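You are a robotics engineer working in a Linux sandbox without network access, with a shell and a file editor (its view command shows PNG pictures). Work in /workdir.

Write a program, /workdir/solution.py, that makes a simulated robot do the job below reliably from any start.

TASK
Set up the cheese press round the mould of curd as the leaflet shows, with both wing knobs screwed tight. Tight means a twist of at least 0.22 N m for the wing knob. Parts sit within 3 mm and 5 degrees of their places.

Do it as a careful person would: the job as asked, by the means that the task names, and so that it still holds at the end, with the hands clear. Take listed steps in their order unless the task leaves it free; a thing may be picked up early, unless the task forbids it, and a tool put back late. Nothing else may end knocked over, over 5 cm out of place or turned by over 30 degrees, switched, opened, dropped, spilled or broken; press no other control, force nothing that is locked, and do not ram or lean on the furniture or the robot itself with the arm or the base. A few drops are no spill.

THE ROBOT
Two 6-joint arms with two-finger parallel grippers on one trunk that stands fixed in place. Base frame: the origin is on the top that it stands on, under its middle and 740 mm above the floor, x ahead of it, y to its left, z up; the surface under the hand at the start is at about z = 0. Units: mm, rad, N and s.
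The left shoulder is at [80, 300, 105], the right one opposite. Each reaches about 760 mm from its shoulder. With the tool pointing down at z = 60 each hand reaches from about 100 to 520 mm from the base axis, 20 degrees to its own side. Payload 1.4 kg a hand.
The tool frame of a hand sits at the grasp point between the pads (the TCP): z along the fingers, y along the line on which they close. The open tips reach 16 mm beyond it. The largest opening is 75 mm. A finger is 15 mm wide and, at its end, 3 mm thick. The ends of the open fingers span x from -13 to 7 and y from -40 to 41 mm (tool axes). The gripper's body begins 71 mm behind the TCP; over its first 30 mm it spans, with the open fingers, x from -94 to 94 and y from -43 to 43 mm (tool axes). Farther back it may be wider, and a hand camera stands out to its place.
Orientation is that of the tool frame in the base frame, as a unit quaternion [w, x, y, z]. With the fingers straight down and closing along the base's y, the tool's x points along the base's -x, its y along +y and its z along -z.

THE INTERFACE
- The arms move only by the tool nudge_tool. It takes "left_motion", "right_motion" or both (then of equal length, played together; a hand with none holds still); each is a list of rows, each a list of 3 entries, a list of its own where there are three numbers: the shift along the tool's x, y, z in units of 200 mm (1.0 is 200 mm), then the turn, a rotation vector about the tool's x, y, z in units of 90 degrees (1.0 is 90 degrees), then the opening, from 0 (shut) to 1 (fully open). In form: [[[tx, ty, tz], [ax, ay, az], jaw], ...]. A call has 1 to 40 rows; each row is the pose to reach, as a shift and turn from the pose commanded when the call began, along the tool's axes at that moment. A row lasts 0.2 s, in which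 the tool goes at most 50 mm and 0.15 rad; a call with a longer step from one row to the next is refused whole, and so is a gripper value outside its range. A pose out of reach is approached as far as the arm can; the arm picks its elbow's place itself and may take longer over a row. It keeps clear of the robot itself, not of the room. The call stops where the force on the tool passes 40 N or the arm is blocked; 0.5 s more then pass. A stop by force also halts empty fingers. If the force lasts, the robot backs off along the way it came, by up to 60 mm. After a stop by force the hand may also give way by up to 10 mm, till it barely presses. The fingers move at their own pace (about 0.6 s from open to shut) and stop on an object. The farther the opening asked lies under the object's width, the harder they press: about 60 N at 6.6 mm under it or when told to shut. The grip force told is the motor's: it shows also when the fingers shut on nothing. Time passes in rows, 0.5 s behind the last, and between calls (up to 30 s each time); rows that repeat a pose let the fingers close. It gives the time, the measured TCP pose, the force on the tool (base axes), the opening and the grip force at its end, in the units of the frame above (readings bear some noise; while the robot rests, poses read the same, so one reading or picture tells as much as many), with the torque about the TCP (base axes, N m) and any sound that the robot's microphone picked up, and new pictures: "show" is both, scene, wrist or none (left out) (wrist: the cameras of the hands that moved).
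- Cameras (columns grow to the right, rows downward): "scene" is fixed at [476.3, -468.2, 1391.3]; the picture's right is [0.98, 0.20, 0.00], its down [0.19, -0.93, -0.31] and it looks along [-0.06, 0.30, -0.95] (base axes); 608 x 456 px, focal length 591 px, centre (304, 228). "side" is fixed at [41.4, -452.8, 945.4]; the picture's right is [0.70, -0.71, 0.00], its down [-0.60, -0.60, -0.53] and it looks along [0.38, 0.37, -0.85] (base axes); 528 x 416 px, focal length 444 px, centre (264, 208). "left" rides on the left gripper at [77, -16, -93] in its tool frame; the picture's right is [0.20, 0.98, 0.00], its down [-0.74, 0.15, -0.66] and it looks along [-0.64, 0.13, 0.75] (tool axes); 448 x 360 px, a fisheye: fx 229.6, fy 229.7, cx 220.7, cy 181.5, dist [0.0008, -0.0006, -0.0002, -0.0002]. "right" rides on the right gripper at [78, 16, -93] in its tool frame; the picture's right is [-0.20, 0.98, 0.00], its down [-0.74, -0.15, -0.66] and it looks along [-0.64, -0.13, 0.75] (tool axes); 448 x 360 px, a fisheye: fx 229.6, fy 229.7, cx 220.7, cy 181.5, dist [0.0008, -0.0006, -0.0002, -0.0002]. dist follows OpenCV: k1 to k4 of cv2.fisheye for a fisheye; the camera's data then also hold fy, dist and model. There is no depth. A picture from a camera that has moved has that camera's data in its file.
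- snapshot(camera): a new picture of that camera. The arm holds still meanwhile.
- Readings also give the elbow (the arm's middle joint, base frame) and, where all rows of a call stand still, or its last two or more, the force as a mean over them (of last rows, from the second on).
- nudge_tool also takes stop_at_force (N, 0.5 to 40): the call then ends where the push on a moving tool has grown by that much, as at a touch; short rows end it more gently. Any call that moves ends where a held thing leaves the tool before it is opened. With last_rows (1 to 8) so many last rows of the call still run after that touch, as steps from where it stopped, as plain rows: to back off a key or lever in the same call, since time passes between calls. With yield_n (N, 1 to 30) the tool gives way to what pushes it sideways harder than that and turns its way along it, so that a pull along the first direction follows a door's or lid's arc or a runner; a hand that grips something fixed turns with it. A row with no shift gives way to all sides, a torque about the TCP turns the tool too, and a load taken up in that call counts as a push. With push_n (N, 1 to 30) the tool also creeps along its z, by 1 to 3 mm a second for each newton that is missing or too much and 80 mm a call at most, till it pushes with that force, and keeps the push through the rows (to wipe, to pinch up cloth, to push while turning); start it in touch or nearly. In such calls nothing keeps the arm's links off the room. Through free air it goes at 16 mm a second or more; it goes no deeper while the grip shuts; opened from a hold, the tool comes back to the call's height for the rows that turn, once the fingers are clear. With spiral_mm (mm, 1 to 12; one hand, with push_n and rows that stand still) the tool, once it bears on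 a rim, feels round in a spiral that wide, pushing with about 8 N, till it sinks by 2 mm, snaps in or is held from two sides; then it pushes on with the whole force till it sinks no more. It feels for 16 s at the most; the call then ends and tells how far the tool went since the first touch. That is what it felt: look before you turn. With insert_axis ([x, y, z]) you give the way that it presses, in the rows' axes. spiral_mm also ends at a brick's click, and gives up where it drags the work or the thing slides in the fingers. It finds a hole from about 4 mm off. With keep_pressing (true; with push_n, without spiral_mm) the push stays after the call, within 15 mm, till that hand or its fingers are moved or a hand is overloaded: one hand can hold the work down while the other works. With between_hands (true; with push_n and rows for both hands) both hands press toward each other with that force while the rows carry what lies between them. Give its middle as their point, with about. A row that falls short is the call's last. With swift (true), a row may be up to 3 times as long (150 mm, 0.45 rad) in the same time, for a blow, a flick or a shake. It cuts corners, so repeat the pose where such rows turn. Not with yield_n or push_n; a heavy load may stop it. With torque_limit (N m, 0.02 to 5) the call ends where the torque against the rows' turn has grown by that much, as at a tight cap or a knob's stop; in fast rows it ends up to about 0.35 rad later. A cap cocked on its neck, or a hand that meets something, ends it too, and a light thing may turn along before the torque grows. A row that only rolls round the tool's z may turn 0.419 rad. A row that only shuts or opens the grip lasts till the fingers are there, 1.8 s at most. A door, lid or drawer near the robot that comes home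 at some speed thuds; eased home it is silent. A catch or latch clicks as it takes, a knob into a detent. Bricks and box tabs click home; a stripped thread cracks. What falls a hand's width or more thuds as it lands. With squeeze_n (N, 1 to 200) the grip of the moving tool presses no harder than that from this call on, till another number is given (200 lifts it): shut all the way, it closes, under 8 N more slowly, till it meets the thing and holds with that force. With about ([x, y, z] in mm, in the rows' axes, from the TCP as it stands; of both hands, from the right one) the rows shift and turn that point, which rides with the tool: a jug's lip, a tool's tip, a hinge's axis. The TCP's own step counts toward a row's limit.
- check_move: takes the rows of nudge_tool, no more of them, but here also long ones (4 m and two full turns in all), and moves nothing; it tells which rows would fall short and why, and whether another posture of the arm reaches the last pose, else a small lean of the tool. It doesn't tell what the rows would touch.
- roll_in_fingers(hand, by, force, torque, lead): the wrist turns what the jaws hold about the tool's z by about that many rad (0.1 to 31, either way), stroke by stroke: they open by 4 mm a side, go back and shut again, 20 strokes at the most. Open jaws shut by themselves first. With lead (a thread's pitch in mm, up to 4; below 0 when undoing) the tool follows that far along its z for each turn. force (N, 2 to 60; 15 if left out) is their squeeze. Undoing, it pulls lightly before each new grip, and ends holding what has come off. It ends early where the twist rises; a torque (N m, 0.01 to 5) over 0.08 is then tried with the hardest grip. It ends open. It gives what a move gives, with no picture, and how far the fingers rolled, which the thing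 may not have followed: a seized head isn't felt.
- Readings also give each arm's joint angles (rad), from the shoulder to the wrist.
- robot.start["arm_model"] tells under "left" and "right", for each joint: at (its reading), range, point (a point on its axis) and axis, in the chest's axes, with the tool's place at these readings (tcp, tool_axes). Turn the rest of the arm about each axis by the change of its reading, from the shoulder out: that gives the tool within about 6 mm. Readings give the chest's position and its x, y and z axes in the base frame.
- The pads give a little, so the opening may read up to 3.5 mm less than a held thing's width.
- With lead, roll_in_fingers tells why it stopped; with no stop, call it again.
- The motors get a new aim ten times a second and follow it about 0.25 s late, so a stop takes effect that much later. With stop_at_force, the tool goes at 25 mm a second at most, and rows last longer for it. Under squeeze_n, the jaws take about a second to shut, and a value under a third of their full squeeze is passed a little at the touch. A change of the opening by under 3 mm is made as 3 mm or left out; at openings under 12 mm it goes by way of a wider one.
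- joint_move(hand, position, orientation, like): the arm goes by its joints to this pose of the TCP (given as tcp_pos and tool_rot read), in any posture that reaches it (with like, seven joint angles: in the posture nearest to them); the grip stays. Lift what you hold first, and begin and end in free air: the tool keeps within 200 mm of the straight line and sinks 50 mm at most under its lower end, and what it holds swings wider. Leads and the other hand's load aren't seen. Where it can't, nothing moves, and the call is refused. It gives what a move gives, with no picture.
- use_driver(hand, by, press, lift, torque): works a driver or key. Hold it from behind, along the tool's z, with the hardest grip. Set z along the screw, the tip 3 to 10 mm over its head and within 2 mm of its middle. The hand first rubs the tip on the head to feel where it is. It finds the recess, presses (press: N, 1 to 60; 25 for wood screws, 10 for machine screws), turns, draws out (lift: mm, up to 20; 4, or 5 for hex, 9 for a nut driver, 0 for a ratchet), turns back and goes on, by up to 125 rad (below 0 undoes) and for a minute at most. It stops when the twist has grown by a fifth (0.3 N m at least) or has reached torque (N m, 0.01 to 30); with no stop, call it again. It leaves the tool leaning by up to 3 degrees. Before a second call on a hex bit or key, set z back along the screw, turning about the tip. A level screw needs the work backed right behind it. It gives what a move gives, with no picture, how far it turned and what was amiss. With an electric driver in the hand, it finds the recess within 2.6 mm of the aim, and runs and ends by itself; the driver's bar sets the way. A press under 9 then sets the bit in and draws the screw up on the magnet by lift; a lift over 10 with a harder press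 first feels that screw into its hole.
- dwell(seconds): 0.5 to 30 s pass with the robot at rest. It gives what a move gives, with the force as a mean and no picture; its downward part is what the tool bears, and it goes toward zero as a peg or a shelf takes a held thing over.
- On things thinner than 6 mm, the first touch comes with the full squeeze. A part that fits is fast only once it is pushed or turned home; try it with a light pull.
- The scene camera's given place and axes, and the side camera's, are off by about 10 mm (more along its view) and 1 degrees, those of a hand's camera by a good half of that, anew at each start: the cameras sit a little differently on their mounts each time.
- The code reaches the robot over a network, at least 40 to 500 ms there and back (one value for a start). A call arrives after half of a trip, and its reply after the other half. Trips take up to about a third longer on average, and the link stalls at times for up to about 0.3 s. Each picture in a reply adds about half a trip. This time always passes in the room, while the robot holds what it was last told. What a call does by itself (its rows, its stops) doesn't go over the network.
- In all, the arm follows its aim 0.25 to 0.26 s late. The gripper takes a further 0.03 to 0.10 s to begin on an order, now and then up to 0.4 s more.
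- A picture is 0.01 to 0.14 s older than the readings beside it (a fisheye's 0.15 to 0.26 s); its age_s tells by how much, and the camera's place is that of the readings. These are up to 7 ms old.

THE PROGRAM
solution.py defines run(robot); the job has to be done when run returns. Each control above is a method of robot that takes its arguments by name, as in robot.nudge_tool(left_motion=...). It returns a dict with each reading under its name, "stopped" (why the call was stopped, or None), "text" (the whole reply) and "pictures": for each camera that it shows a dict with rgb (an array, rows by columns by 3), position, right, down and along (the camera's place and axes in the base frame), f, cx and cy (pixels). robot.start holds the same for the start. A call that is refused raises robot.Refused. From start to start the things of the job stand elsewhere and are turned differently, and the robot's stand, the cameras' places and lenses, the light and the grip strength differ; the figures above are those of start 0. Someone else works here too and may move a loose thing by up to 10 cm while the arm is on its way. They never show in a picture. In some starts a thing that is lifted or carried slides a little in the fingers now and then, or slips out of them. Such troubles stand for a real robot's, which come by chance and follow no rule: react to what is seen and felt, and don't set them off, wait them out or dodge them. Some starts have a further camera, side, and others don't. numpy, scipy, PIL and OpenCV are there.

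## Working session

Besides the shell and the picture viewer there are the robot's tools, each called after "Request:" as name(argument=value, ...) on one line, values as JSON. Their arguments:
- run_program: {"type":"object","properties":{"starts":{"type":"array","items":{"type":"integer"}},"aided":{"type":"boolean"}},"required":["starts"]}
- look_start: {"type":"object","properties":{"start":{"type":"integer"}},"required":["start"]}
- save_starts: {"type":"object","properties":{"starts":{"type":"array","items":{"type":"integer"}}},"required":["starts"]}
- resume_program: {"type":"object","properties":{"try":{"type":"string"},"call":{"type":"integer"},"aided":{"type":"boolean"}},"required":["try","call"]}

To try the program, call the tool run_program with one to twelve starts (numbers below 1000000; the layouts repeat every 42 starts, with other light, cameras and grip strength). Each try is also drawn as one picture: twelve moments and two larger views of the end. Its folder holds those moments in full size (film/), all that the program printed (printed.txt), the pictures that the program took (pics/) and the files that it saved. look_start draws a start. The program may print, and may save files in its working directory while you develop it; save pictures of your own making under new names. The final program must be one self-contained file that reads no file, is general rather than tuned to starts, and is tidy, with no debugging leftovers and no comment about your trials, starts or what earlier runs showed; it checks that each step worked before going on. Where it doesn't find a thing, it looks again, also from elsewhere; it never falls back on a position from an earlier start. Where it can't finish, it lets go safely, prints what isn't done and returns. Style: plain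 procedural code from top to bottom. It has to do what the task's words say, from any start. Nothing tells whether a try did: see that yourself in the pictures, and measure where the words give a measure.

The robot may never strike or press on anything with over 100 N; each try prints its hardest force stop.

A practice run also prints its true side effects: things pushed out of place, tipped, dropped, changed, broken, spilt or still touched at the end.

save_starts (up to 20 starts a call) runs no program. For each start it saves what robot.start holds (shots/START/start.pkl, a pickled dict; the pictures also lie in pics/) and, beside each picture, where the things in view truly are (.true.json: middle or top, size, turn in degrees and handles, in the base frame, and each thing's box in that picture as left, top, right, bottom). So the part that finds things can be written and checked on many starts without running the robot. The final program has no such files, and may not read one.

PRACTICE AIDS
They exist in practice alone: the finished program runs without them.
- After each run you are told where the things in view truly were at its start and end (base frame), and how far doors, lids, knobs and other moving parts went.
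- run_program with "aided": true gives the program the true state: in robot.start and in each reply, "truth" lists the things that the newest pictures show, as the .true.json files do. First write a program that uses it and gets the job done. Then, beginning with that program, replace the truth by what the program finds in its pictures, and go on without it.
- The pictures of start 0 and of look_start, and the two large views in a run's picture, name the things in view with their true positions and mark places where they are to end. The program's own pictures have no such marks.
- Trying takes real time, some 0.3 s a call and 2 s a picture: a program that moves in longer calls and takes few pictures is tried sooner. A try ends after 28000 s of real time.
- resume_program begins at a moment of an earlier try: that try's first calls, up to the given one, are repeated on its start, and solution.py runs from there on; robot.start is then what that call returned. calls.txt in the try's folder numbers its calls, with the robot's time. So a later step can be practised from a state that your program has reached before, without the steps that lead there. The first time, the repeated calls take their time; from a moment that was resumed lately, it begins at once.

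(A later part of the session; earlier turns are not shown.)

Request:
run_program(starts=[9,117,124,90,92,103,107,108,109,110,111,113], aided=true)

```text
start 9: the program ran to its end; ended at 1170 s after 700 calls; force stops 0; side effects: none; picture: runs/053_start9/film.png
truly, at the start (base frame, mm): cheese press base middle [434.0, 61.0, 112.0], turned -87.0 degrees; whey dish middle [227.0, 369.0, 11.0], turned 35.0 degrees; curd mould middle [291.0, -174.0, 36.0], turned -86.0 degrees; follower disc middle [405.0, -199.0, 23.0], turned 171.0 degrees; pusher block middle [317.0, -381.0, 13.0], turned -154.0 degrees; wooden pressing bar middle [166.0, -9.0, 10.0], turned -97.0 degrees; gauge pin middle [496.0, 235.0, 53.0], turned -87.0 degrees; press spring middle [195.0, 245.0, 19.0], turned -72.0 degrees; press spring middle [522.0, 473.0, 19.0], turned -15.0 degrees; metal cross bar middle [311.0, 63.0, 19.0], turned -86.0 degrees; nylon washer middle [432.0, 382.0, 23.0], turned -87.0 degrees; nylon washer middle [435.0, 332.0, 23.0], turned -87.0 degrees; wing knob middle [121.0, -217.0, 9.0], turned -129.0 degrees; wing knob middle [304.0, -286.0, 10.0], turned -71.0 degrees; peg board middle [464.0, 308.0, 18.0], turned -87.0 degrees; leaflet middle [639.0, -251.0, 133.0], turned -90.0 degrees
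truly, at the end (base frame, mm): cheese press base middle [434.0, 61.0, 112.0], turned -87.0 degrees; whey dish middle [426.0, 60.0, 41.0], turned -87.0 degrees; curd mould middle [433.0, 61.0, 70.0], turned -52.0 degrees; follower disc middle [434.0, 61.0, 101.0], turned -171.0 degrees; pusher block middle [434.0, 60.0, 128.0], turned -164.0 degrees; wooden pressing bar middle [433.0, 61.0, 150.0], turned -87.0 degrees; gauge pin middle [435.0, 60.0, 203.0], turned -83.0 degrees; press spring middle [429.0, 155.0, 179.0], turned 1.0 degrees; press spring middle [439.0, -34.0, 179.0], turned -61.0 degrees; metal cross bar middle [435.0, 61.0, 203.0], turned -87.0 degrees; nylon washer middle [440.0, -33.0, 210.0], turned -99.0 degrees; nylon washer middle [429.0, 156.0, 210.0], turned -113.0 degrees; wing knob middle [429.0, 155.0, 232.0], turned 42.0 degrees; wing knob middle [439.0, -34.0, 232.0], turned 80.0 degrees; peg board middle [464.0, 308.0, 18.0], turned -87.0 degrees
fit metal_bar: the metal_bar has moved
fit knob 1: the knob 1 has moved
The press is set up.

start 117: the program ran to its end; ended at 836 s after 520 calls; force stops 0; side effects: cp washer is still touched; picture: runs/053_start117/film.png
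truly, at the start (base frame, mm): cheese press base middle [511.0, -229.0, 112.0], turned 180.0 degrees; whey dish middle [211.0, 11.0, 11.0], turned -72.0 degrees; curd mould middle [272.0, -636.0, 36.0], turned -82.0 degrees; follower disc middle [418.0, -485.0, 23.0], turned 65.0 degrees; pusher block middle [78.0, -477.0, 13.0], turned 25.0 degrees; wooden pressing bar middle [215.0, -244.0, 24.0], turned -72.0 degrees; gauge pin middle [478.0, -65.0, 53.0], turned -90.0 degrees; press spring middle [648.0, 41.0, 19.0], turned 31.0 degrees; press spring middle [317.0, 120.0, 19.0], turned 53.0 degrees; metal cross bar middle [278.0, -223.0, 19.0], turned -72.0 degrees; nylon washer middle [422.0, 85.0, 23.0], turned -90.0 degrees; nylon washer middle [422.0, 35.0, 23.0], turned -90.0 degrees; wing knob middle [247.0, -419.0, 10.0], turned 149.0 degrees; wing knob middle [245.0, -495.0, 10.0], turned -137.0 degrees; bar rest middle [247.0, -233.0, 7.0], turned -72.0 degrees; peg board middle [450.0, 10.0, 18.0], turned -90.0 degrees
truly, at the end (base frame, mm): cheese press base middle [481.0, -234.0, 112.0], turned -159.0 degrees; whey dish middle [478.0, -226.0, 41.0], turned -159.0 degrees; curd mould middle [480.0, -234.0, 70.0], turned -5.0 degrees; follower disc middle [480.0, -233.0, 101.0], turned 99.0 degrees; pusher block middle [480.0, -233.0, 128.0], turned 148.0 degrees; wooden pressing bar middle [481.0, -234.0, 150.0], turned -159.0 degrees; gauge pin middle [478.0, -65.0, 53.0], turned -90.0 degrees; press spring middle [570.0, -201.0, 179.0], turned -63.0 degrees; press spring middle [392.0, -268.0, 179.0], turned -4.0 degrees; metal cross bar middle [480.0, -234.0, 203.0], turned 21.0 degrees; nylon washer middle [422.0, 85.0, 23.0], turned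 -90.0 degrees; nylon washer middle [171.0, -516.0, 226.0], turned -171.0 degrees; wing knob middle [247.0, -419.0, 10.0], turned 149.0 degrees; wing knob middle [245.0, -495.0, 10.0], turned -137.0 degrees; plum cordial bottle middle [260.0, 790.0, 83.0], turned 0.0 degrees; bar rest middle [247.0, -233.0, 7.0], turned -72.0 degrees
fit mould: the mould isn't where it was
fit washer 1: the washer 1 doesn't go in
fit washer 1: there is no room to set the washer 1 down
fit washer 1: there is no room to set the washer 1 down
fit washer 1: there is no room to set the washer 1 down
fit washer 1: there is no room to set the washer 1 down
fit washer 1: there is no room to set the washer 1 down
fit washer 1: there is no room to set the washer 1 down
fit washer 1: there is no room to set the washer 1 down
fit washer 1: there is no room to set the washer 1 down
fit washer 1: there is no room to set the washer 1 down
there is no room to set the washer 1 down
Not done: fit washer 1, fit washer 2, fit knob 1, fit knob 2, <lambda> knob 2, <lambda> knob 1, fit pin

start 124: the program ran to its end; ended at 1150 s after 560 calls; force stops 0; side effects: none; picture: runs/053_start124/film.png
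truly, at the start (base frame, mm): cheese press base middle [483.0, -104.0, 112.0], turned -179.0 degrees; whey dish middle [175.0, 124.0, 11.0], turned -29.0 degrees; curd mould middle [459.0, -475.0, 36.0], turned 86.0 degrees; follower disc middle [486.0, -312.0, 23.0], turned 110.0 degrees; pusher block middle [334.0, -603.0, 13.0], turned -53.0 degrees; wooden pressing bar middle [182.0, -236.0, 19.0], turned 72.0 degrees; gauge pin middle [433.0, 45.0, 53.0], turned -102.0 degrees; press spring middle [556.0, 23.0, 19.0], turned 147.0 degrees; press spring middle [481.0, 284.0, 19.0], turned 18.0 degrees; metal cross bar middle [282.0, -142.0, 19.0], turned -109.0 degrees; nylon washer middle [409.0, 204.0, 23.0], turned -102.0 degrees; nylon washer middle [399.0, 155.0, 23.0], turned -102.0 degrees; wing knob middle [288.0, -298.0, 10.0], turned -92.0 degrees; wing knob middle [362.0, -317.0, 10.0], turned 127.0 degrees; peg board middle [421.0, 124.0, 18.0], turned -102.0 degrees; bar rest middle [251.0, -131.0, 7.0], turned -109.0 degrees
truly, at the end (base frame, mm): cheese press base middle [484.0, -104.0, 112.0], turned -179.0 degrees; whey dish middle [484.0, -111.0, 41.0], turned 1.0 degrees; curd mould middle [482.0, -104.0, 70.0], turned 132.0 degrees; follower disc middle [483.0, -104.0, 101.0], turned 143.0 degrees; pusher block middle [483.0, -103.0, 128.0], turned 43.0 degrees; wooden pressing bar middle [484.0, -104.0, 150.0], turned -179.0 degrees; gauge pin middle [485.0, -102.0, 203.0], turned -102.0 degrees; press spring middle [579.0, -102.0, 179.0], turned 147.0 degrees; press spring middle [389.0, -107.0, 179.0], turned 5.0 degrees; metal cross bar middle [484.0, -103.0, 203.0], turned -179.0 degrees; nylon washer middle [389.0, -106.0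, 210.0], turned -160.0 degrees; nylon washer middle [579.0, -101.0, 210.0], turned -124.0 degrees; wing knob middle [578.0, -101.0, 232.0], turned 19.0 degrees; wing knob middle [389.0, -106.0, 232.0], turned 116.0 degrees; plum cordial bottle middle [260.0, 890.0, 83.0], turned 0.0 degrees
The press is set up.

start 90: the program ran to its end; ended at 357 s after 199 calls; force stops 0; side effects: none; picture: runs/053_start90/film.png
truly, at the start (base frame, mm): cheese press base middle [511.0, 157.0, 112.0], turned -176.0 degrees; whey dish middle [181.0, 481.0, 11.0], turned -41.0 degrees; curd mould middle [256.0, -65.0, 36.0], turned -5.0 degrees; follower disc middle [31.0, -147.0, 23.0], turned 6.0 degrees; pusher block middle [376.0, -275.0, 13.0], turned 70.0 degrees; wooden pressing bar middle [153.0, -55.0, 10.0], turned 84.0 degrees; gauge pin middle [484.0, 303.0, 53.0], turned -78.0 degrees; press spring middle [384.0, 519.0, 19.0], turned 84.0 degrees; press spring middle [206.0, 359.0, 19.0], turned -101.0 degrees; metal cross bar middle [254.0, 153.0, 19.0], turned -82.0 degrees; nylon washer middle [397.0, 437.0, 23.0], turned -78.0 degrees; nylon washer middle [408.0, 388.0, 23.0], turned -78.0 degrees; wing knob middle [396.0, -167.0, 10.0], turned -3.0 degrees; wing knob middle [264.0, -208.0, 10.0], turned -13.0 degrees; peg board middle [441.0, 370.0, 18.0], turned -78.0 degrees; leaflet middle [575.0, -197.0, 133.0], turned -99.0 degrees
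truly, at the end (base frame, mm): cheese press base middle [474.0, 148.0, 112.0], turned -156.0 degrees; whey dish middle [479.0, 140.0, 41.0], turned 27.0 degrees; curd mould middle [256.0, -65.0, 36.0], turned -5.0 degrees; follower disc middle [31.0, -147.0, 23.0], turned 6.0 degrees; pusher block middle [376.0, -275.0, 13.0], turned 70.0 degrees; wooden pressing bar middle [153.0, -55.0, 10.0], turned 84.0 degrees; gauge pin middle [488.0, 301.0, 53.0], turned -66.0 degrees; press spring middle [384.0, 519.0, 19.0], turned 84.0 degrees; press spring middle [206.0, 359.0, 19.0], turned -101.0 degrees; metal cross bar middle [254.0, 153.0, 19.0], turned -82.0 degrees; nylon washer middle [398.0, 436.0, 23.0], turned -77.0 degrees; nylon washer middle [409.0, 387.0, 23.0], turned -77.0 degrees; wing knob middle [396.0, -167.0, 10.0], turned -3.0 degrees; wing knob middle [264.0, -208.0, 10.0], turned -13.0 degrees; peg board middle [442.0, 369.0, 18.0], turned -77.0 degrees; bar rest middle [221.0, 149.0, 7.0], turned -82.0 degrees
set_base base: the right arm fell short
fit dish: the right arm fell short
fit dish: the dish's spout isn't seen
fit dish: the dish's spout isn't seen
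fit dish: the dish's spout isn't seen
fit dish: the dish's spout isn't seen
fit dish: the dish's spout isn't seen
fit dish: the dish's spout isn't seen
fit dish: the dish's spout isn't seen
fit dish: the dish's spout isn't seen
fit dish: the dish's spout isn't seen
Not done: fit dish, fit mould, fit follower, fit block, fit wooden_bar, fit spring 1, fit spring 2, fit metal_bar, fit washer 1, fit washer 2, fit knob 1, fit knob 2, <lambda> knob 2, <lambda> knob 1, fit pin

start 92: the program ran to its end; ended at 1071 s after 572 calls; force stops 0; side effects: none; picture: runs/053_start92/film.png
truly, at the start (base frame, mm): cheese press base middle [510.0, 100.0, 112.0], turned 5.0 degrees; whey dish middle [246.0, 301.0, 11.0], turned -96.0 degrees; curd mould middle [127.0, -96.0, 36.0], turned 175.0 degrees; follower disc middle [423.0, -161.0, 23.0], turned -90.0 degrees; pusher block middle [258.0, -135.0, 13.0], turned -95.0 degrees; wooden pressing bar middle [248.0, 81.0, 24.0], turned -93.0 degrees; gauge pin middle [477.0, 277.0, 53.0], turned -84.0 degrees; press spring middle [460.0, 321.0, 29.0], turned -55.0 degrees; press spring middle [569.0, 295.0, 19.0], turned -36.0 degrees; metal cross bar middle [313.0, 77.0, 19.0], turned -93.0 degrees; nylon washer middle [405.0, 420.0, 23.0], turned -84.0 degrees; nylon washer middle [410.0, 370.0, 23.0], turned -84.0 degrees; wing knob middle [452.0, -272.0, 10.0], turned 146.0 degrees; wing knob middle [404.0, -53.0, 10.0], turned -30.0 degrees; peg board middle [441.0, 349.0, 18.0], turned -84.0 degrees; leaflet middle [641.0, -260.0, 133.0], turned -98.0 degrees
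truly, at the end (base frame, mm): cheese press base middle [486.0, 97.0, 112.0], turned 26.0 degrees; whey dish middle [490.0, 90.0, 41.0], turned 24.0 degrees; curd mould middle [485.0, 98.0, 70.0], turned -133.0 degrees; follower disc middle [486.0, 97.0, 101.0], turned -66.0 degrees; pusher block middle [487.0, 97.0, 128.0], turned -71.0 degrees; wooden pressing bar middle [487.0, 97.0, 150.0], turned -154.0 degrees; gauge pin middle [485.0, 97.0, 203.0], turned -59.0 degrees; press spring middle [402.0, 55.0, 179.0], turned -58.0 degrees; press spring middle [572.0, 139.0, 179.0], turned -71.0 degrees; metal cross bar middle [485.0, 97.0, 203.0], turned 26.0 degrees; nylon washer middle [401.0, 55.0, 210.0], turned -97.0 degrees; nylon washer middle [571.0, 140.0, 210.0], turned -73.0 degrees; wing knob middle [401.0, 55.0, 232.0], turned 134.0 degrees; wing knob middle [572.0, 139.0, 232.0], turned 28.0 degrees; peg board middle [441.0, 349.0, 18.0], turned -84.0 degrees
The press is set up.

start 103: the program ran to its end; ended at 971 s after 612 calls; force stops 0; side effects: none; picture: runs/053_start103/film.png
truly, at the start (base frame, mm): cheese press base middle [420.0, 250.0, 112.0], turned -90.0 degrees; whey dish middle [340.0, 507.0, 11.0], turned 167.0 degrees; curd mould middle [284.0, 37.0, 36.0], turned -104.0 degrees; follower disc middle [421.0, 36.0, 23.0], turned -102.0 degrees; pusher block middle [365.0, -103.0, 13.0], turned 19.0 degrees; wooden pressing bar middle [199.0, 239.0, 24.0], turned 90.0 degrees; gauge pin middle [541.0, 456.0, 53.0], turned -103.0 degrees; press spring middle [531.0, 303.0, 19.0], turned 165.0 degrees; press spring middle [420.0, 627.0, 19.0], turned 75.0 degrees; metal cross bar middle [277.0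, 260.0, 19.0], turned -92.0 degrees; nylon washer middle [522.0, 615.0, 23.0], turned -103.0 degrees; nylon washer middle [510.0, 567.0, 23.0], turned -103.0 degrees; wing knob middle [207.0, -127.0, 10.0], turned -102.0 degrees; wing knob middle [54.0, 107.0, 10.0], turned -84.0 degrees; bar rest middle [244.0, 261.0, 7.0], turned -92.0 degrees; leaflet middle [647.0, -91.0, 133.0], turned -87.0 degrees
truly, at the end (base frame, mm): cheese press base middle [420.0, 250.0, 112.0], turned -90.0 degrees; whey dish middle [412.0, 250.0, 41.0], turned -89.0 degrees; curd mould middle [419.0, 251.0, 70.0], turned -107.0 degrees; follower disc middle [420.0, 251.0, 101.0], turned -70.0 degrees; pusher block middle [419.0, 251.0, 128.0], turned 65.0 degrees; wooden pressing bar middle [419.0, 250.0, 150.0], turned 90.0 degrees; gauge pin middle [420.0, 249.0, 203.0], turned -118.0 degrees; press spring middle [420.0, 344.0, 179.0], turned -135.0 degrees; press spring middle [419.0, 154.0, 179.0], turned 2.0 degrees; metal cross bar middle [419.0, 249.0, 203.0], turned 90.0 degrees; nylon washer middle [419.0, 155.0, 210.0], turned -160.0 degrees; nylon washer middle [419.0, 345.0, 210.0], turned -134.0 degrees; wing knob middle [420.0, 155.0, 232.0], turned 107.0 degrees; wing knob middle [420.0, 345.0, 232.0], turned 66.0 degrees; bar rest middle [245.0, 261.0, 7.0], turned -92.0 degrees; peg board middle [531.0, 536.0, 18.0], turned -103.0 degrees
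The press is set up.

start 107: the program ran to its end; ended at 1356 s after 854 calls; force stops 0; side effects: none; picture: runs/053_start107/film.png
truly, at the start (base frame, mm): cheese press base middle [435.0, 155.0, 112.0], turned -95.0 degrees; whey dish middle [222.0, 499.0, 11.0], turned 37.0 degrees; curd mould middle [326.0, -87.0, 36.0], turned 94.0 degrees; follower disc middle [473.0, -128.0, 23.0], turned 121.0 degrees; pusher block middle [107.0, -80.0, 13.0], turned 59.0 degrees; wooden pressing bar middle [210.0, 191.0, 24.0], turned 72.0 degrees; gauge pin middle [469.0, 347.0, 53.0], turned -91.0 degrees; press spring middle [349.0, 317.0, 19.0], turned 19.0 degrees; press spring middle [626.0, 324.0, 19.0], turned -176.0 degrees; metal cross bar middle [272.0, 212.0, 19.0], turned -103.0 degrees; nylon washer middle [415.0, 497.0, 23.0], turned -91.0 degrees; nylon washer middle [414.0, 447.0, 23.0], turned -91.0 degrees; wing knob middle [513.0, -223.0, 10.0], turned -154.0 degrees; wing knob middle [173.0, -237.0, 10.0], turned 34.0 degrees; bar rest middle [239.0, 219.0, 7.0], turned -103.0 degrees; peg board middle [442.0, 422.0, 18.0], turned -91.0 degrees
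truly, at the end (base frame, mm): cheese press base middle [434.0, 156.0, 112.0], turned -95.0 degrees; whey dish middle [425.0, 157.0, 41.0], turned -94.0 degrees; curd mould middle [432.0, 157.0, 70.0], turned 120.0 degrees; follower disc middle [433.0, 157.0, 101.0], turned 131.0 degrees; pusher block middle [433.0, 157.0, 128.0], turned 145.0 degrees; wooden pressing bar middle [434.0, 156.0, 150.0], turned 85.0 degrees; gauge pin middle [470.0, 346.0, 53.0], turned -91.0 degrees; press spring middle [426.0, 61.0, 179.0], turned 29.0 degrees; press spring middle [442.0, 250.0, 179.0], turned -154.0 degrees; metal cross bar middle [434.0, 156.0, 203.0], turned -95.0 degrees; nylon washer middle [425.0, 61.0, 210.0], turned 141.0 degrees; nylon washer middle [442.0, 251.0, 210.0], turned -116.0 degrees; wing knob middle [513.0, -223.0, 10.0], turned -154.0 degrees; wing knob middle [442.0, 251.0, 232.0], turned 92.0 degrees; peg board middle [444.0, 422.0, 18.0], turned -91.0 degrees; bar rest middle [240.0, 219.0, 7.0], turned -103.0 degrees
fit dish: stopped in row 6 (left hand): the held thing left the tool; the commanded pose is now the measured one
fit washer 2: the washer 2 doesn't go in
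fit knob 1: stopped in row 9 (left hand): the held thing left the tool; the commanded pose is now the measured one
fit knob 1: the knob 1 has moved
fit knob 1: the knob 1 can't be put in as it is held
fit knob 1: the knob 1 has moved
fit knob 2: there is no way to take the knob 2
fit knob 2: there is no way to take the knob 2
fit knob 2: there is no way to take the knob 2
fit knob 2: there is no way to take the knob 2
fit knob 2: there is no way to take the knob 2
fit knob 2: there is no way to take the knob 2
fit knob 2: there is no way to take the knob 2
fit knob 2: there is no way to take the knob 2
fit knob 2: there is no way to take the knob 2
fit knob 2: there is no way to take the knob 2
Not done: fit knob 2, <lambda> knob 2, <lambda> knob 1, fit pin

start 108: the program ran to its end; ended at 1013 s after 632 calls; force stops 0; side effects: none; picture: runs/053_start108/film.png
truly, at the start (base frame, mm): cheese press base middle [417.0, 147.0, 112.0], turned -92.0 degrees; whey dish middle [231.0, 433.0, 11.0], turned 5.0 degrees; curd mould middle [398.0, -68.0, 36.0], turned -11.0 degrees; follower disc middle [605.0, 191.0, 23.0], turned -113.0 degrees; pusher block middle [383.0, -279.0, 13.0], turned 79.0 degrees; wooden pressing bar middle [157.0, 61.0, 10.0], turned -72.0 degrees; gauge pin middle [441.0, 367.0, 53.0], turned -95.0 degrees; press spring middle [612.0, 349.0, 19.0], turned 174.0 degrees; press spring middle [614.0, 543.0, 19.0], turned -3.0 degrees; metal cross bar middle [245.0, 170.0, 19.0], turned -78.0 degrees; nylon washer middle [399.0, 521.0, 23.0], turned -95.0 degrees; nylon washer middle [395.0, 471.0, 23.0], turned -95.0 degrees; wing knob middle [290.0, -343.0, 10.0], turned 40.0 degrees; wing knob middle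 [107.0, -93.0, 10.0], turned -87.0 degrees; bar rest middle [212.0, 164.0, 7.0], turned -78.0 degrees; peg board middle [420.0, 444.0, 18.0], turned -95.0 degrees
truly, at the end (base frame, mm): cheese press base middle [417.0, 146.0, 112.0], turned -92.0 degrees; whey dish middle [408.0, 146.0, 41.0], turned -93.0 degrees; curd mould middle [415.0, 146.0, 70.0], turned 18.0 degrees; follower disc middle [417.0, 147.0, 101.0], turned -72.0 degrees; pusher block middle [417.0, 147.0, 128.0], turned 147.0 degrees; wooden pressing bar middle [416.0, 146.0, 150.0], turned -92.0 degrees; gauge pin middle [415.0, 146.0, 203.0], turned -97.0 degrees; press spring middle [414.0, 51.0, 179.0], turned 172.0 degrees; press spring middle [420.0, 241.0, 179.0], turned -66.0 degrees; metal cross bar middle [416.0, 146.0, 203.0], turned -92.0 degrees; nylon washer middle [412.0, 52.0, 210.0], turned -129.0 degrees; nylon washer middle [421.0, 241.0, 210.0], turned -114.0 degrees; wing knob middle [413.0, 52.0, 232.0], turned 118.0 degrees; wing knob middle [420.0, 241.0, 232.0], turned 27.0 degrees; peg board middle [420.0, 444.0, 18.0], turned -95.0 degrees; bar rest middle [213.0, 164.0, 7.0], turned -78.0 degrees
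fit dish: stopped in row 6 (left hand): the held thing left the tool; the commanded pose is now the measured one
fit dish: the dish isn't where it was
The press is set up.

start 109: the program ran to its end; ended at 967 s after 518 calls; force stops 0; side effects: none; picture: runs/053_start109/film.png
truly, at the start (base frame, mm): cheese press base middle [426.0, 135.0, 112.0], turned -96.0 degrees; whey dish middle [192.0, 465.0, 11.0], turned 116.0 degrees; curd mould middle [235.0, -52.0, 36.0], turned -70.0 degrees; follower disc middle [438.0, -114.0, 23.0], turned -173.0 degrees; pusher block middle [273.0, -192.0, 13.0], turned -71.0 degrees; wooden pressing bar middle [185.0, 237.0, 10.0], turned -92.0 degrees; gauge pin middle [542.0, 350.0, 53.0], turned -95.0 degrees; press spring middle [509.0, 610.0, 19.0], turned 23.0 degrees; press spring middle [572.0, 290.0, 19.0], turned 16.0 degrees; metal cross bar middle [298.0, 150.0, 19.0], turned -90.0 degrees; nylon washer middle [499.0, 504.0, 23.0], turned -95.0 degrees; nylon washer middle [495.0, 455.0, 23.0], turned -95.0 degrees; wing knob middle [455.0, -266.0, 10.0], turned 18.0 degrees; wing knob middle [397.0, -271.0, 10.0], turned 101.0 degrees; peg board middle [521.0, 427.0, 18.0], turned -95.0 degrees; bar rest middle [265.0, 150.0, 7.0], turned -90.0 degrees
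truly, at the end (base frame, mm): cheese press base middle [421.0, 138.0, 112.0], turned -97.0 degrees; whey dish middle [413.0, 139.0, 41.0], turned -97.0 degrees; curd mould middle [420.0, 138.0, 70.0], turned -46.0 degrees; follower disc middle [421.0, 138.0, 101.0], turned -151.0 degrees; pusher block middle [421.0, 138.0, 128.0], turned -18.0 degrees; wooden pressing bar middle [422.0, 138.0, 150.0], turned -97.0 degrees; gauge pin middle [421.0, 138.0, 203.0], turned -131.0 degrees; press spring middle [433.0, 232.0, 179.0], turned -15.0 degrees; press spring middle [410.0, 43.0, 179.0], turned -79.0 degrees; metal cross bar middle [420.0, 139.0, 203.0], turned -97.0 degrees; nylon washer middle [409.0, 44.0, 210.0], turned -162.0 degrees; nylon washer middle [433.0, 232.0, 210.0], turned -130.0 degrees; wing knob middle [410.0, 43.0, 232.0], turned 123.0 degrees; wing knob middle [433.0, 232.0, 232.0], turned 105.0 degrees; peg board middle [522.0, 427.0, 18.0], turned -95.0 degrees; bar rest middle [265.0, 150.0, 7.0], turned -90.0 degrees
The press is set up.

start 110: the program ran to its end; ended at 968 s after 555 calls; force stops 0; side effects: none; picture: runs/053_start110/film.png
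truly, at the start (base frame, mm): cheese press base middle [385.0, 104.0, 112.0], turned -99.0 degrees; whey dish middle [230.0, 366.0, 11.0], turned 98.0 degrees; curd mould middle [15.0, -136.0, 36.0], turned 95.0 degrees; follower disc middle [404.0, -317.0, 23.0], turned 111.0 degrees; pusher block middle [203.0, -178.0, 13.0], turned -166.0 degrees; wooden pressing bar middle [90.0, 57.0, 10.0], turned -89.0 degrees; gauge pin middle [445.0, 285.0, 53.0], turned -93.0 degrees; press spring middle [571.0, 66.0, 19.0], turned -25.0 degrees; press spring middle [176.0, 232.0, 19.0], turned -119.0 degrees; metal cross bar middle [254.0, 64.0, 19.0], turned -90.0 degrees; nylon washer middle [396.0, 438.0, 23.0], turned -93.0 degrees; nylon washer middle [394.0, 388.0, 23.0], turned -93.0 degrees; wing knob middle [129.0, -127.0, 10.0], turned -96.0 degrees; wing knob middle [325.0, -122.0, 10.0], turned 129.0 degrees; peg board middle [421.0, 362.0, 18.0], turned -93.0 degrees; leaflet middle [607.0, -216.0, 133.0], turned -89.0 degrees
truly, at the end (base frame, mm): cheese press base middle [383.0, 106.0, 112.0], turned -100.0 degrees; whey dish middle [374.0, 106.0, 41.0], turned -100.0 degrees; curd mould middle [381.0, 106.0, 70.0], turned -127.0 degrees; follower disc middle [382.0, 106.0, 101.0], turned -170.0 degrees; pusher block middle [383.0, 105.0, 128.0], turned -116.0 degrees; wooden pressing bar middle [382.0, 106.0, 150.0], turned -100.0 degrees; gauge pin middle [383.0, 105.0, 203.0], turned -102.0 degrees; press spring middle [398.0, 200.0, 179.0], turned 41.0 degrees; press spring middle [366.0, 12.0, 179.0], turned -164.0 degrees; metal cross bar middle [382.0, 105.0, 203.0], turned -100.0 degrees; nylon washer middle [399.0, 200.0, 210.0], turned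 -121.0 degrees; nylon washer middle [367.0, 13.0, 210.0], turned -178.0 degrees; wing knob middle [399.0, 200.0, 232.0], turned 111.0 degrees; wing knob middle [367.0, 12.0, 232.0], turned 73.0 degrees; peg board middle [422.0, 361.0, 18.0], turned -93.0 degrees
The press is set up.

start 111: the program ran to its end; ended at 1217 s after 754 calls; force stops 0; side effects: none; picture: runs/053_start111/film.png
truly, at the start (base frame, mm): cheese press base middle [516.0, 168.0, 112.0], turned -167.0 degrees; whey dish middle [260.0, 383.0, 11.0], turned 49.0 degrees; curd mould middle [457.0, -62.0, 36.0], turned 49.0 degrees; follower disc middle [431.0, -266.0, 23.0], turned 13.0 degrees; pusher block middle [290.0, -318.0, 13.0], turned -28.0 degrees; wooden pressing bar middle [218.0, 163.0, 24.0], turned -107.0 degrees; gauge pin middle [464.0, 364.0, 53.0], turned -103.0 degrees; press spring middle [401.0, 365.0, 29.0], turned 22.0 degrees; press spring middle [561.0, 365.0, 19.0], turned 91.0 degrees; metal cross bar middle [281.0, 143.0, 19.0], turned -107.0 degrees; nylon washer middle [442.0, 523.0, 23.0], turned -103.0 degrees; nylon washer middle [431.0, 474.0, 23.0], turned -103.0 degrees; wing knob middle [317.0, -73.0, 10.0], turned 16.0 degrees; wing knob middle [110.0, 16.0, 10.0], turned 88.0 degrees; peg board middle [453.0, 444.0, 18.0], turned -103.0 degrees; leaflet middle [654.0, -172.0, 133.0], turned -93.0 degrees
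truly, at the end (base frame, mm): cheese press base middle [479.0, 156.0, 112.0], turned -145.0 degrees; whey dish middle [474.0, 164.0, 41.0], turned -147.0 degrees; curd mould middle [478.0, 156.0, 70.0], turned 71.0 degrees; follower disc middle [479.0, 156.0, 101.0], turned 46.0 degrees; pusher block middle [480.0, 156.0, 128.0], turned 0.0 degrees; wooden pressing bar middle [479.0, 156.0, 150.0], turned 34.0 degrees; gauge pin middle [480.0, 155.0, 203.0], turned -158.0 degrees; press spring middle [401.0, 102.0, 179.0], turned 10.0 degrees; press spring middle [557.0, 210.0, 179.0], turned 53.0 degrees; metal cross bar middle [480.0, 156.0, 203.0], turned 35.0 degrees; nylon washer middle [402.0, 102.0, 210.0], turned -158.0 degrees; nylon washer middle [558.0, 209.0, 210.0], turned -97.0 degrees; wing knob middle [557.0, 210.0, 232.0], turned 32.0 degrees; wing knob middle [401.0, 102.0, 232.0], turned 114.0 degrees; peg board middle [453.0, 444.0, 18.0], turned -103.0 degrees; bar rest middle [250.0, 153.0, 7.0], turned -107.0 degrees
fit block: the block isn't where it was
The press is set up.

start 113: the program ran to its end; ended at 889 s after 576 calls; force stops 0; side effects: none; picture: runs/053_start113/film.png
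truly, at the start (base frame, mm): cheese press base middle [445.0, 263.0, 112.0], turned -85.0 degrees; whey dish middle [171.0, 500.0, 11.0], turned -105.0 degrees; curd mould middle [233.0, 13.0, 36.0], turned 40.0 degrees; follower disc middle [386.0, 50.0, 23.0], turned 161.0 degrees; pusher block middle [212.0, -113.0, 13.0], turned -59.0 degrees; wooden pressing bar middle [208.0, 216.0, 24.0], turned -92.0 degrees; gauge pin middle [450.0, 464.0, 53.0], turned -81.0 degrees; press spring middle [559.0, 455.0, 19.0], turned -61.0 degrees; press spring middle [297.0, 412.0, 19.0], turned 145.0 degrees; metal cross bar middle [294.0, 237.0, 19.0], turned -93.0 degrees; nylon washer middle [372.0, 604.0, 23.0], turned -81.0 degrees; nylon washer middle [379.0, 555.0, 23.0], turned -81.0 degrees; wing knob middle [505.0, -54.0, 10.0], turned -165.0 degrees; wing knob middle [496.0, 32.0, 10.0], turned -31.0 degrees; peg board middle [411.0, 534.0, 18.0], turned -81.0 degrees; bar rest middle [261.0, 239.0, 7.0], turned -93.0 degrees
truly, at the end (base frame, mm): cheese press base middle [446.0, 262.0, 112.0], turned -84.0 degrees; whey dish middle [438.0, 262.0, 41.0], turned -85.0 degrees; curd mould middle [445.0, 262.0, 70.0], turned 61.0 degrees; follower disc middle [447.0, 262.0, 101.0], turned -164.0 degrees; pusher block middle [447.0, 262.0, 128.0], turned 6.0 degrees; wooden pressing bar middle [446.0, 262.0, 150.0], turned -84.0 degrees; gauge pin middle [446.0, 262.0, 203.0], turned -105.0 degrees; press spring middle [457.0, 168.0, 179.0], turned -55.0 degrees; press spring middle [437.0, 356.0, 179.0], turned -180.0 degrees; metal cross bar middle [445.0, 261.0, 203.0], turned -84.0 degrees; nylon washer middle [456.0, 167.0, 210.0], turned -148.0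 degrees; nylon washer middle [437.0, 357.0, 210.0], turned -117.0 degrees; wing knob middle [456.0, 168.0, 232.0], turned 93.0 degrees; wing knob middle [436.0, 357.0, 232.0], turned 75.0 degrees; peg board middle [411.0, 535.0, 18.0], turned -81.0 degrees; bar rest middle [262.0, 238.0, 7.0], turned -93.0 degrees
The press is set up.
```

```bash
cd /workdir; grep -c "OFF AIM" runs/053_*/log.txt | tr '\n' ' '; echo; grep -h "OFF AIM" runs/053_*/log.txt | head -12 | cut -c1-130; echo ---90; grep -E "would meet|out of reach" runs/053_start90/log.txt | head -3 | cut -c1-200; W=130 ./lg 053_start90 '= fit dish' | grep -E "^\[[0-9]+ (SETB|spout|plan|placed|OFF|misfit)" | head -16
```

```text
runs/053_start103/log.txt:0 runs/053_start107/log.txt:2 runs/053_start108/log.txt:1 runs/053_start109/log.txt:0 runs/053_start110/log.txt:0 runs/053_start111/log.txt:1 runs/053_start113/log.txt:0 runs/053_start117/log.txt:0 runs/053_start124/log.txt:0 runs/053_start9/log.txt:3 runs/053_start90/log.txt:2 runs/053_start92/log.txt:0 
[302 468s] OFF AIM [-0.01 -0.11 -1.74  1.64 -0.42 -0.39] [-0.2, 1.8, -1.9] [-0.04, -0.03, -0.05]
[388 611s] OFF AIM [ 0.37 -0.89  1.82 -1.06  0.29 -0.01] [1.9, 4.5, -0.2] [-0.04, 0.07, -0.03]
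[229 354s] OFF AIM [-0.41 -0.32 -2.42  3.06  0.54 -1.55] [-2.2, -1.8, 0.1] [-0.01, 0.01, 0.05]
[642 1037s] OFF AIM [ 0.08 -0.81  1.74 -0.71  0.02 -0.07] [-2.2, -2.0, -1.5] [-0.01, 0.05, -0.02]
[200 328s] OFF AIM [ 1.76  0.14 -0.02 -0.96  0.9   1.07] [-0.5, 0.2, 1.0] [-0.02, -0.04, 0.01]
[542 904s] OFF AIM [-0.68 -0.58  1.93 -1.24 -0.15  0.16] [-1.0, 3.0, -0.8] [0.02, -0.04, 0.04]
[668 1120s] OFF AIM [ 0.11  0.91 -2.17  1.41  0.2  -0.07] [-2.1, 1.2, -1.9] [-0.01, -0.02, -0.01]
[28 82s] OFF AIM [ 0.01 -0.36  0.33  2.86  0.22  0.06] [0.8, 0.7, -2.1] [-0.01, -0.02, 0.04]
[56 137s] OFF AIM [ 0.2   0.9  -0.77  2.47 -0.49 -0.28] [-0.6, 2.3, -1.8] [-0.03, -0.01, 0.04]
---90
[56 OFF AIM [ 0.2 0.9 -0.77 2.47 -0.49 -0.28] [-0.6, 2.3, -1.8] [-0.03, -0.01, 0.04]
[57 SETBACK the right arm fell short 
[67 spout [ 0.75 0.04 -40.83 0.94]
[67 plan dish left cost 2.38 tilt 20 [-5.91 58. 27.09] None
[89 spout [0.5 0.59 4.4 0.92]
[94 placed dish seen [0.68] [ 0.48 -1.28 31.41] high 1.4 lean 0.4
[96 spout [0.54 0.1 1.97 0.17]
[96 spout [0.54 0.1 1.97 0.17]
[98 spout [0.7 0.18 1.96 0.22]
[98 spout [0.7 0.18 1.96 0.22]
[100 spout [0.71 0.02 2.6 0.17]
[100 spout [0.71 0.02 2.6 0.17]
[102 spout [0.28 0.05 2.11 0.17]
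[102 spout [0.28 0.05 2.11 0.17]
[102 SETBACK the dish's spout isn't seen 
[106 placed dish seen [0.63] [ 0.81 -1.73 30.04] high 0 lean 0.4
```

```bash
cd /workdir; W=130 ./lg 053_start117 '= fit washer 1' | grep -v -e search | head -48; W=130 ./lg 053_start107 '= fit knob 2' | head -3
```

```text
[404 ===== fit washer 1 checkpoint 404 cpu 69 wall 748 MB 322
[404 plan washer 1 right cost 2.11 tilt 50 [-10.16 0. 8.08] None
[407 look 138 right 9 {'washer 1': 0.8}
[409 look 139 right 5 {'washer 1': 0.66}
[412 closed washer 1 24.1 [-1.07 -0.59 0.44]
[414 look 140 right 5 {'washer 1': 0.82}
[414 place washer 1 cost 1.06 drop 12
[416 look 141 right 4 {'washer 1': 0.79}
[419 look 142 left 10 {'base': 0.65, 'washer 1': 0.27}
[420 look 143 right 4 {'washer 1': 0.81}
[423 lined up 2 2.6 [[1.5, 1, 6]]
[423 belief - truth [ 0. -2. -5.]
[424 look 144 left 10 {'base': 0.64, 'washer 1': 0.45}
[425 look 145 right 4 {'washer 1': 0.77}
[428 lined up 2 0.6 [[-0.6, -0.5, 6.8]]
[428 belief - truth [-5. -4. 2.]
[432 sunk [[3.8, -0.2, 2.9]] [3.4, 1.3, 2.9]
[433 sunk [[1.2, 1, 1.9]] [3.6, 0.5, 5.1]
[434 sunk [[0.9, -0.2, 2.3]] [3.1, 1, 4.5]
[435 sunk [[0.9, -1.1, 2.3]] [1.5, 0.6, 4.5]
[436 sunk [[2.2, -2, 2.2]] [2.3, 0.2, 2.2]
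[438 look 146 right 4 {'washer 1': 0.73}
[440 look 147 left 10 {'base': 0.63, 'washer 1': 0.51}
[441 look 148 right 4 {'washer 1': 0.73}
[443 lined up 2 1.6 [[0.4, -0.2, 5.3]]
[443 belief - truth [-3. -2. -1.]
[446 sunk [[2.8, -1.1, 2.6]] [1.8, 0.9, 3.4]
[447 sunk [[0.7, 0, 2]] [3.4, -0.8, 4.5]
[448 sunk [[0.5, -0, 2.1]] [4, 1, 4.2]
[449 sunk [[0.8, -1.3, 2]] [3.7, 0.5, 3.2]
[450 sunk [[-5.8, -1.4, -8.2]] [2.1, 0.4, 2.9]
[452 look 149 left 9 {'base': 0.64}
[453 look 150 right 4 {'washer 1': 0.71}
[453 runs free [0.07] 0 5.2
[455 look 151 right 4 {'washer 1': 0.75}
[457 look 152 left 10 {'base': 0.63, 'washer 1': 0.26}
[458 look 153 right 4 {'washer 1': 0.76}
[461 lined up 2 1.4 [[-0.6, 0.1, 3.5]]
[461 belief - truth [-5. -3. -4.]
[465 sunk [[2.6, 1.1, 2.6]] [2.1, 1.2, 3.1]
[466 sunk [[-0.7, 0.4, 1.6]] [2.7, 1.5, 5.1]
[467 sunk [[0.6, 0.8, 2.1]] [3.1, -0.4, 2.5]
[468 sunk [[1, -0.1, 2.3]] [3.2, 0.1, 3]
[469 sunk [[0.9, -1.6, 2.3]] [3.4, 0.9, 3.3]
[471 look 154 right 4 {'washer 1': 0.76}
[473 look 155 left 10 {'base': 0.62, 'washer 1': 0.33}
[474 look 156 right 4 {'washer 1': 0.76}
[475 lined up 2 2.7 [[-0.1, -0.5, 6.1]]
[753 ===== fit knob 2 checkpoint 753 cpu 114 wall 1604 MB 322
[753 plan knob 2 left cost inf tilt 0 [-0. -3.36 25.8 ] None
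[753 SETBACK there is no way to take the knob 2 
```

```bash
cd /workdir && ls && wc -l src/*.py && cat half.txt resume.txt 2>/dev/null; ls runs | tail -15
```

```text
D.json
__pycache__
barcol.pkl
build.py
ck.py
col.pkl
dev.py
dv.py
e.py
e1.py
exp1.py
fit1.pkl
fit1.py
fit1b.pkl
fit2.py
fit3.py
fit4.pkl
fit4.py
fit5.pkl
fit5.py
fr.py
fr2.py
half.txt
hand.npy
kin0.py
lg
mon.txt
mont.py
mv.py
o0.txt
o1.txt
old
p1.txt
p2.txt
pics
plantest.py
py
resume.txt
rp.py
runs
setd.py
shotcams.pkl
shots
show.py
solution.py
src
src_ctx10
src_ctx11
src_ctx12
src_ctx7
src_ctx8
src_ctx9
stack.py
start0
summ.py
t1.py
t10.py
t11.py
t12.py
t13.py
t14.py
t15.py
t16.py
t17.py
t18.py
t19.py
t2.py
t20.py
t21.py
t22.py
t23.py
t24.py
t25.py
t26.py
t27.py
t28.py
t29.py
t3.py
t30.py
t31.py
t32.py
t33.py
t34.py
t35.py
t36.py
t37.py
t38.py
t39.py
t4.pkl
t4.py
t40.py
t41.py
t42.py
t43.py
t44.py
t45.py
t46.py
t47.py
t5.py
t50.py
t51.py
t52.py
t53.py
t54.py
t55.py
t56.py
t57.py
t58.py
t6.py
t7.py
t8.py
t9.py
topview.py
tr.py
truth.py
up.py
v
zoom.py
   172 src/a_math.py
   100 src/b_shapes.py
    57 src/c_models.py
   325 src/d_vision.py
   196 src/e_hand.py
   255 src/f_motion.py
   261 src/g_rest.py
   371 src/h_look.py
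   231 src/i_grasp.py
   464 src/j_steps.py
   323 src/k_knobs.py
     4 src/x_dev.py
   154 src/y_run.py
   127 src/z_dev.py
  3040 total
/workdir/runs/044_start12
051_start97
051_start98
052_start1
053_start103
053_start107
053_start108
053_start109
053_start110
053_start111
053_start113
053_start117
053_start124
053_start9
053_start90
053_start92
```

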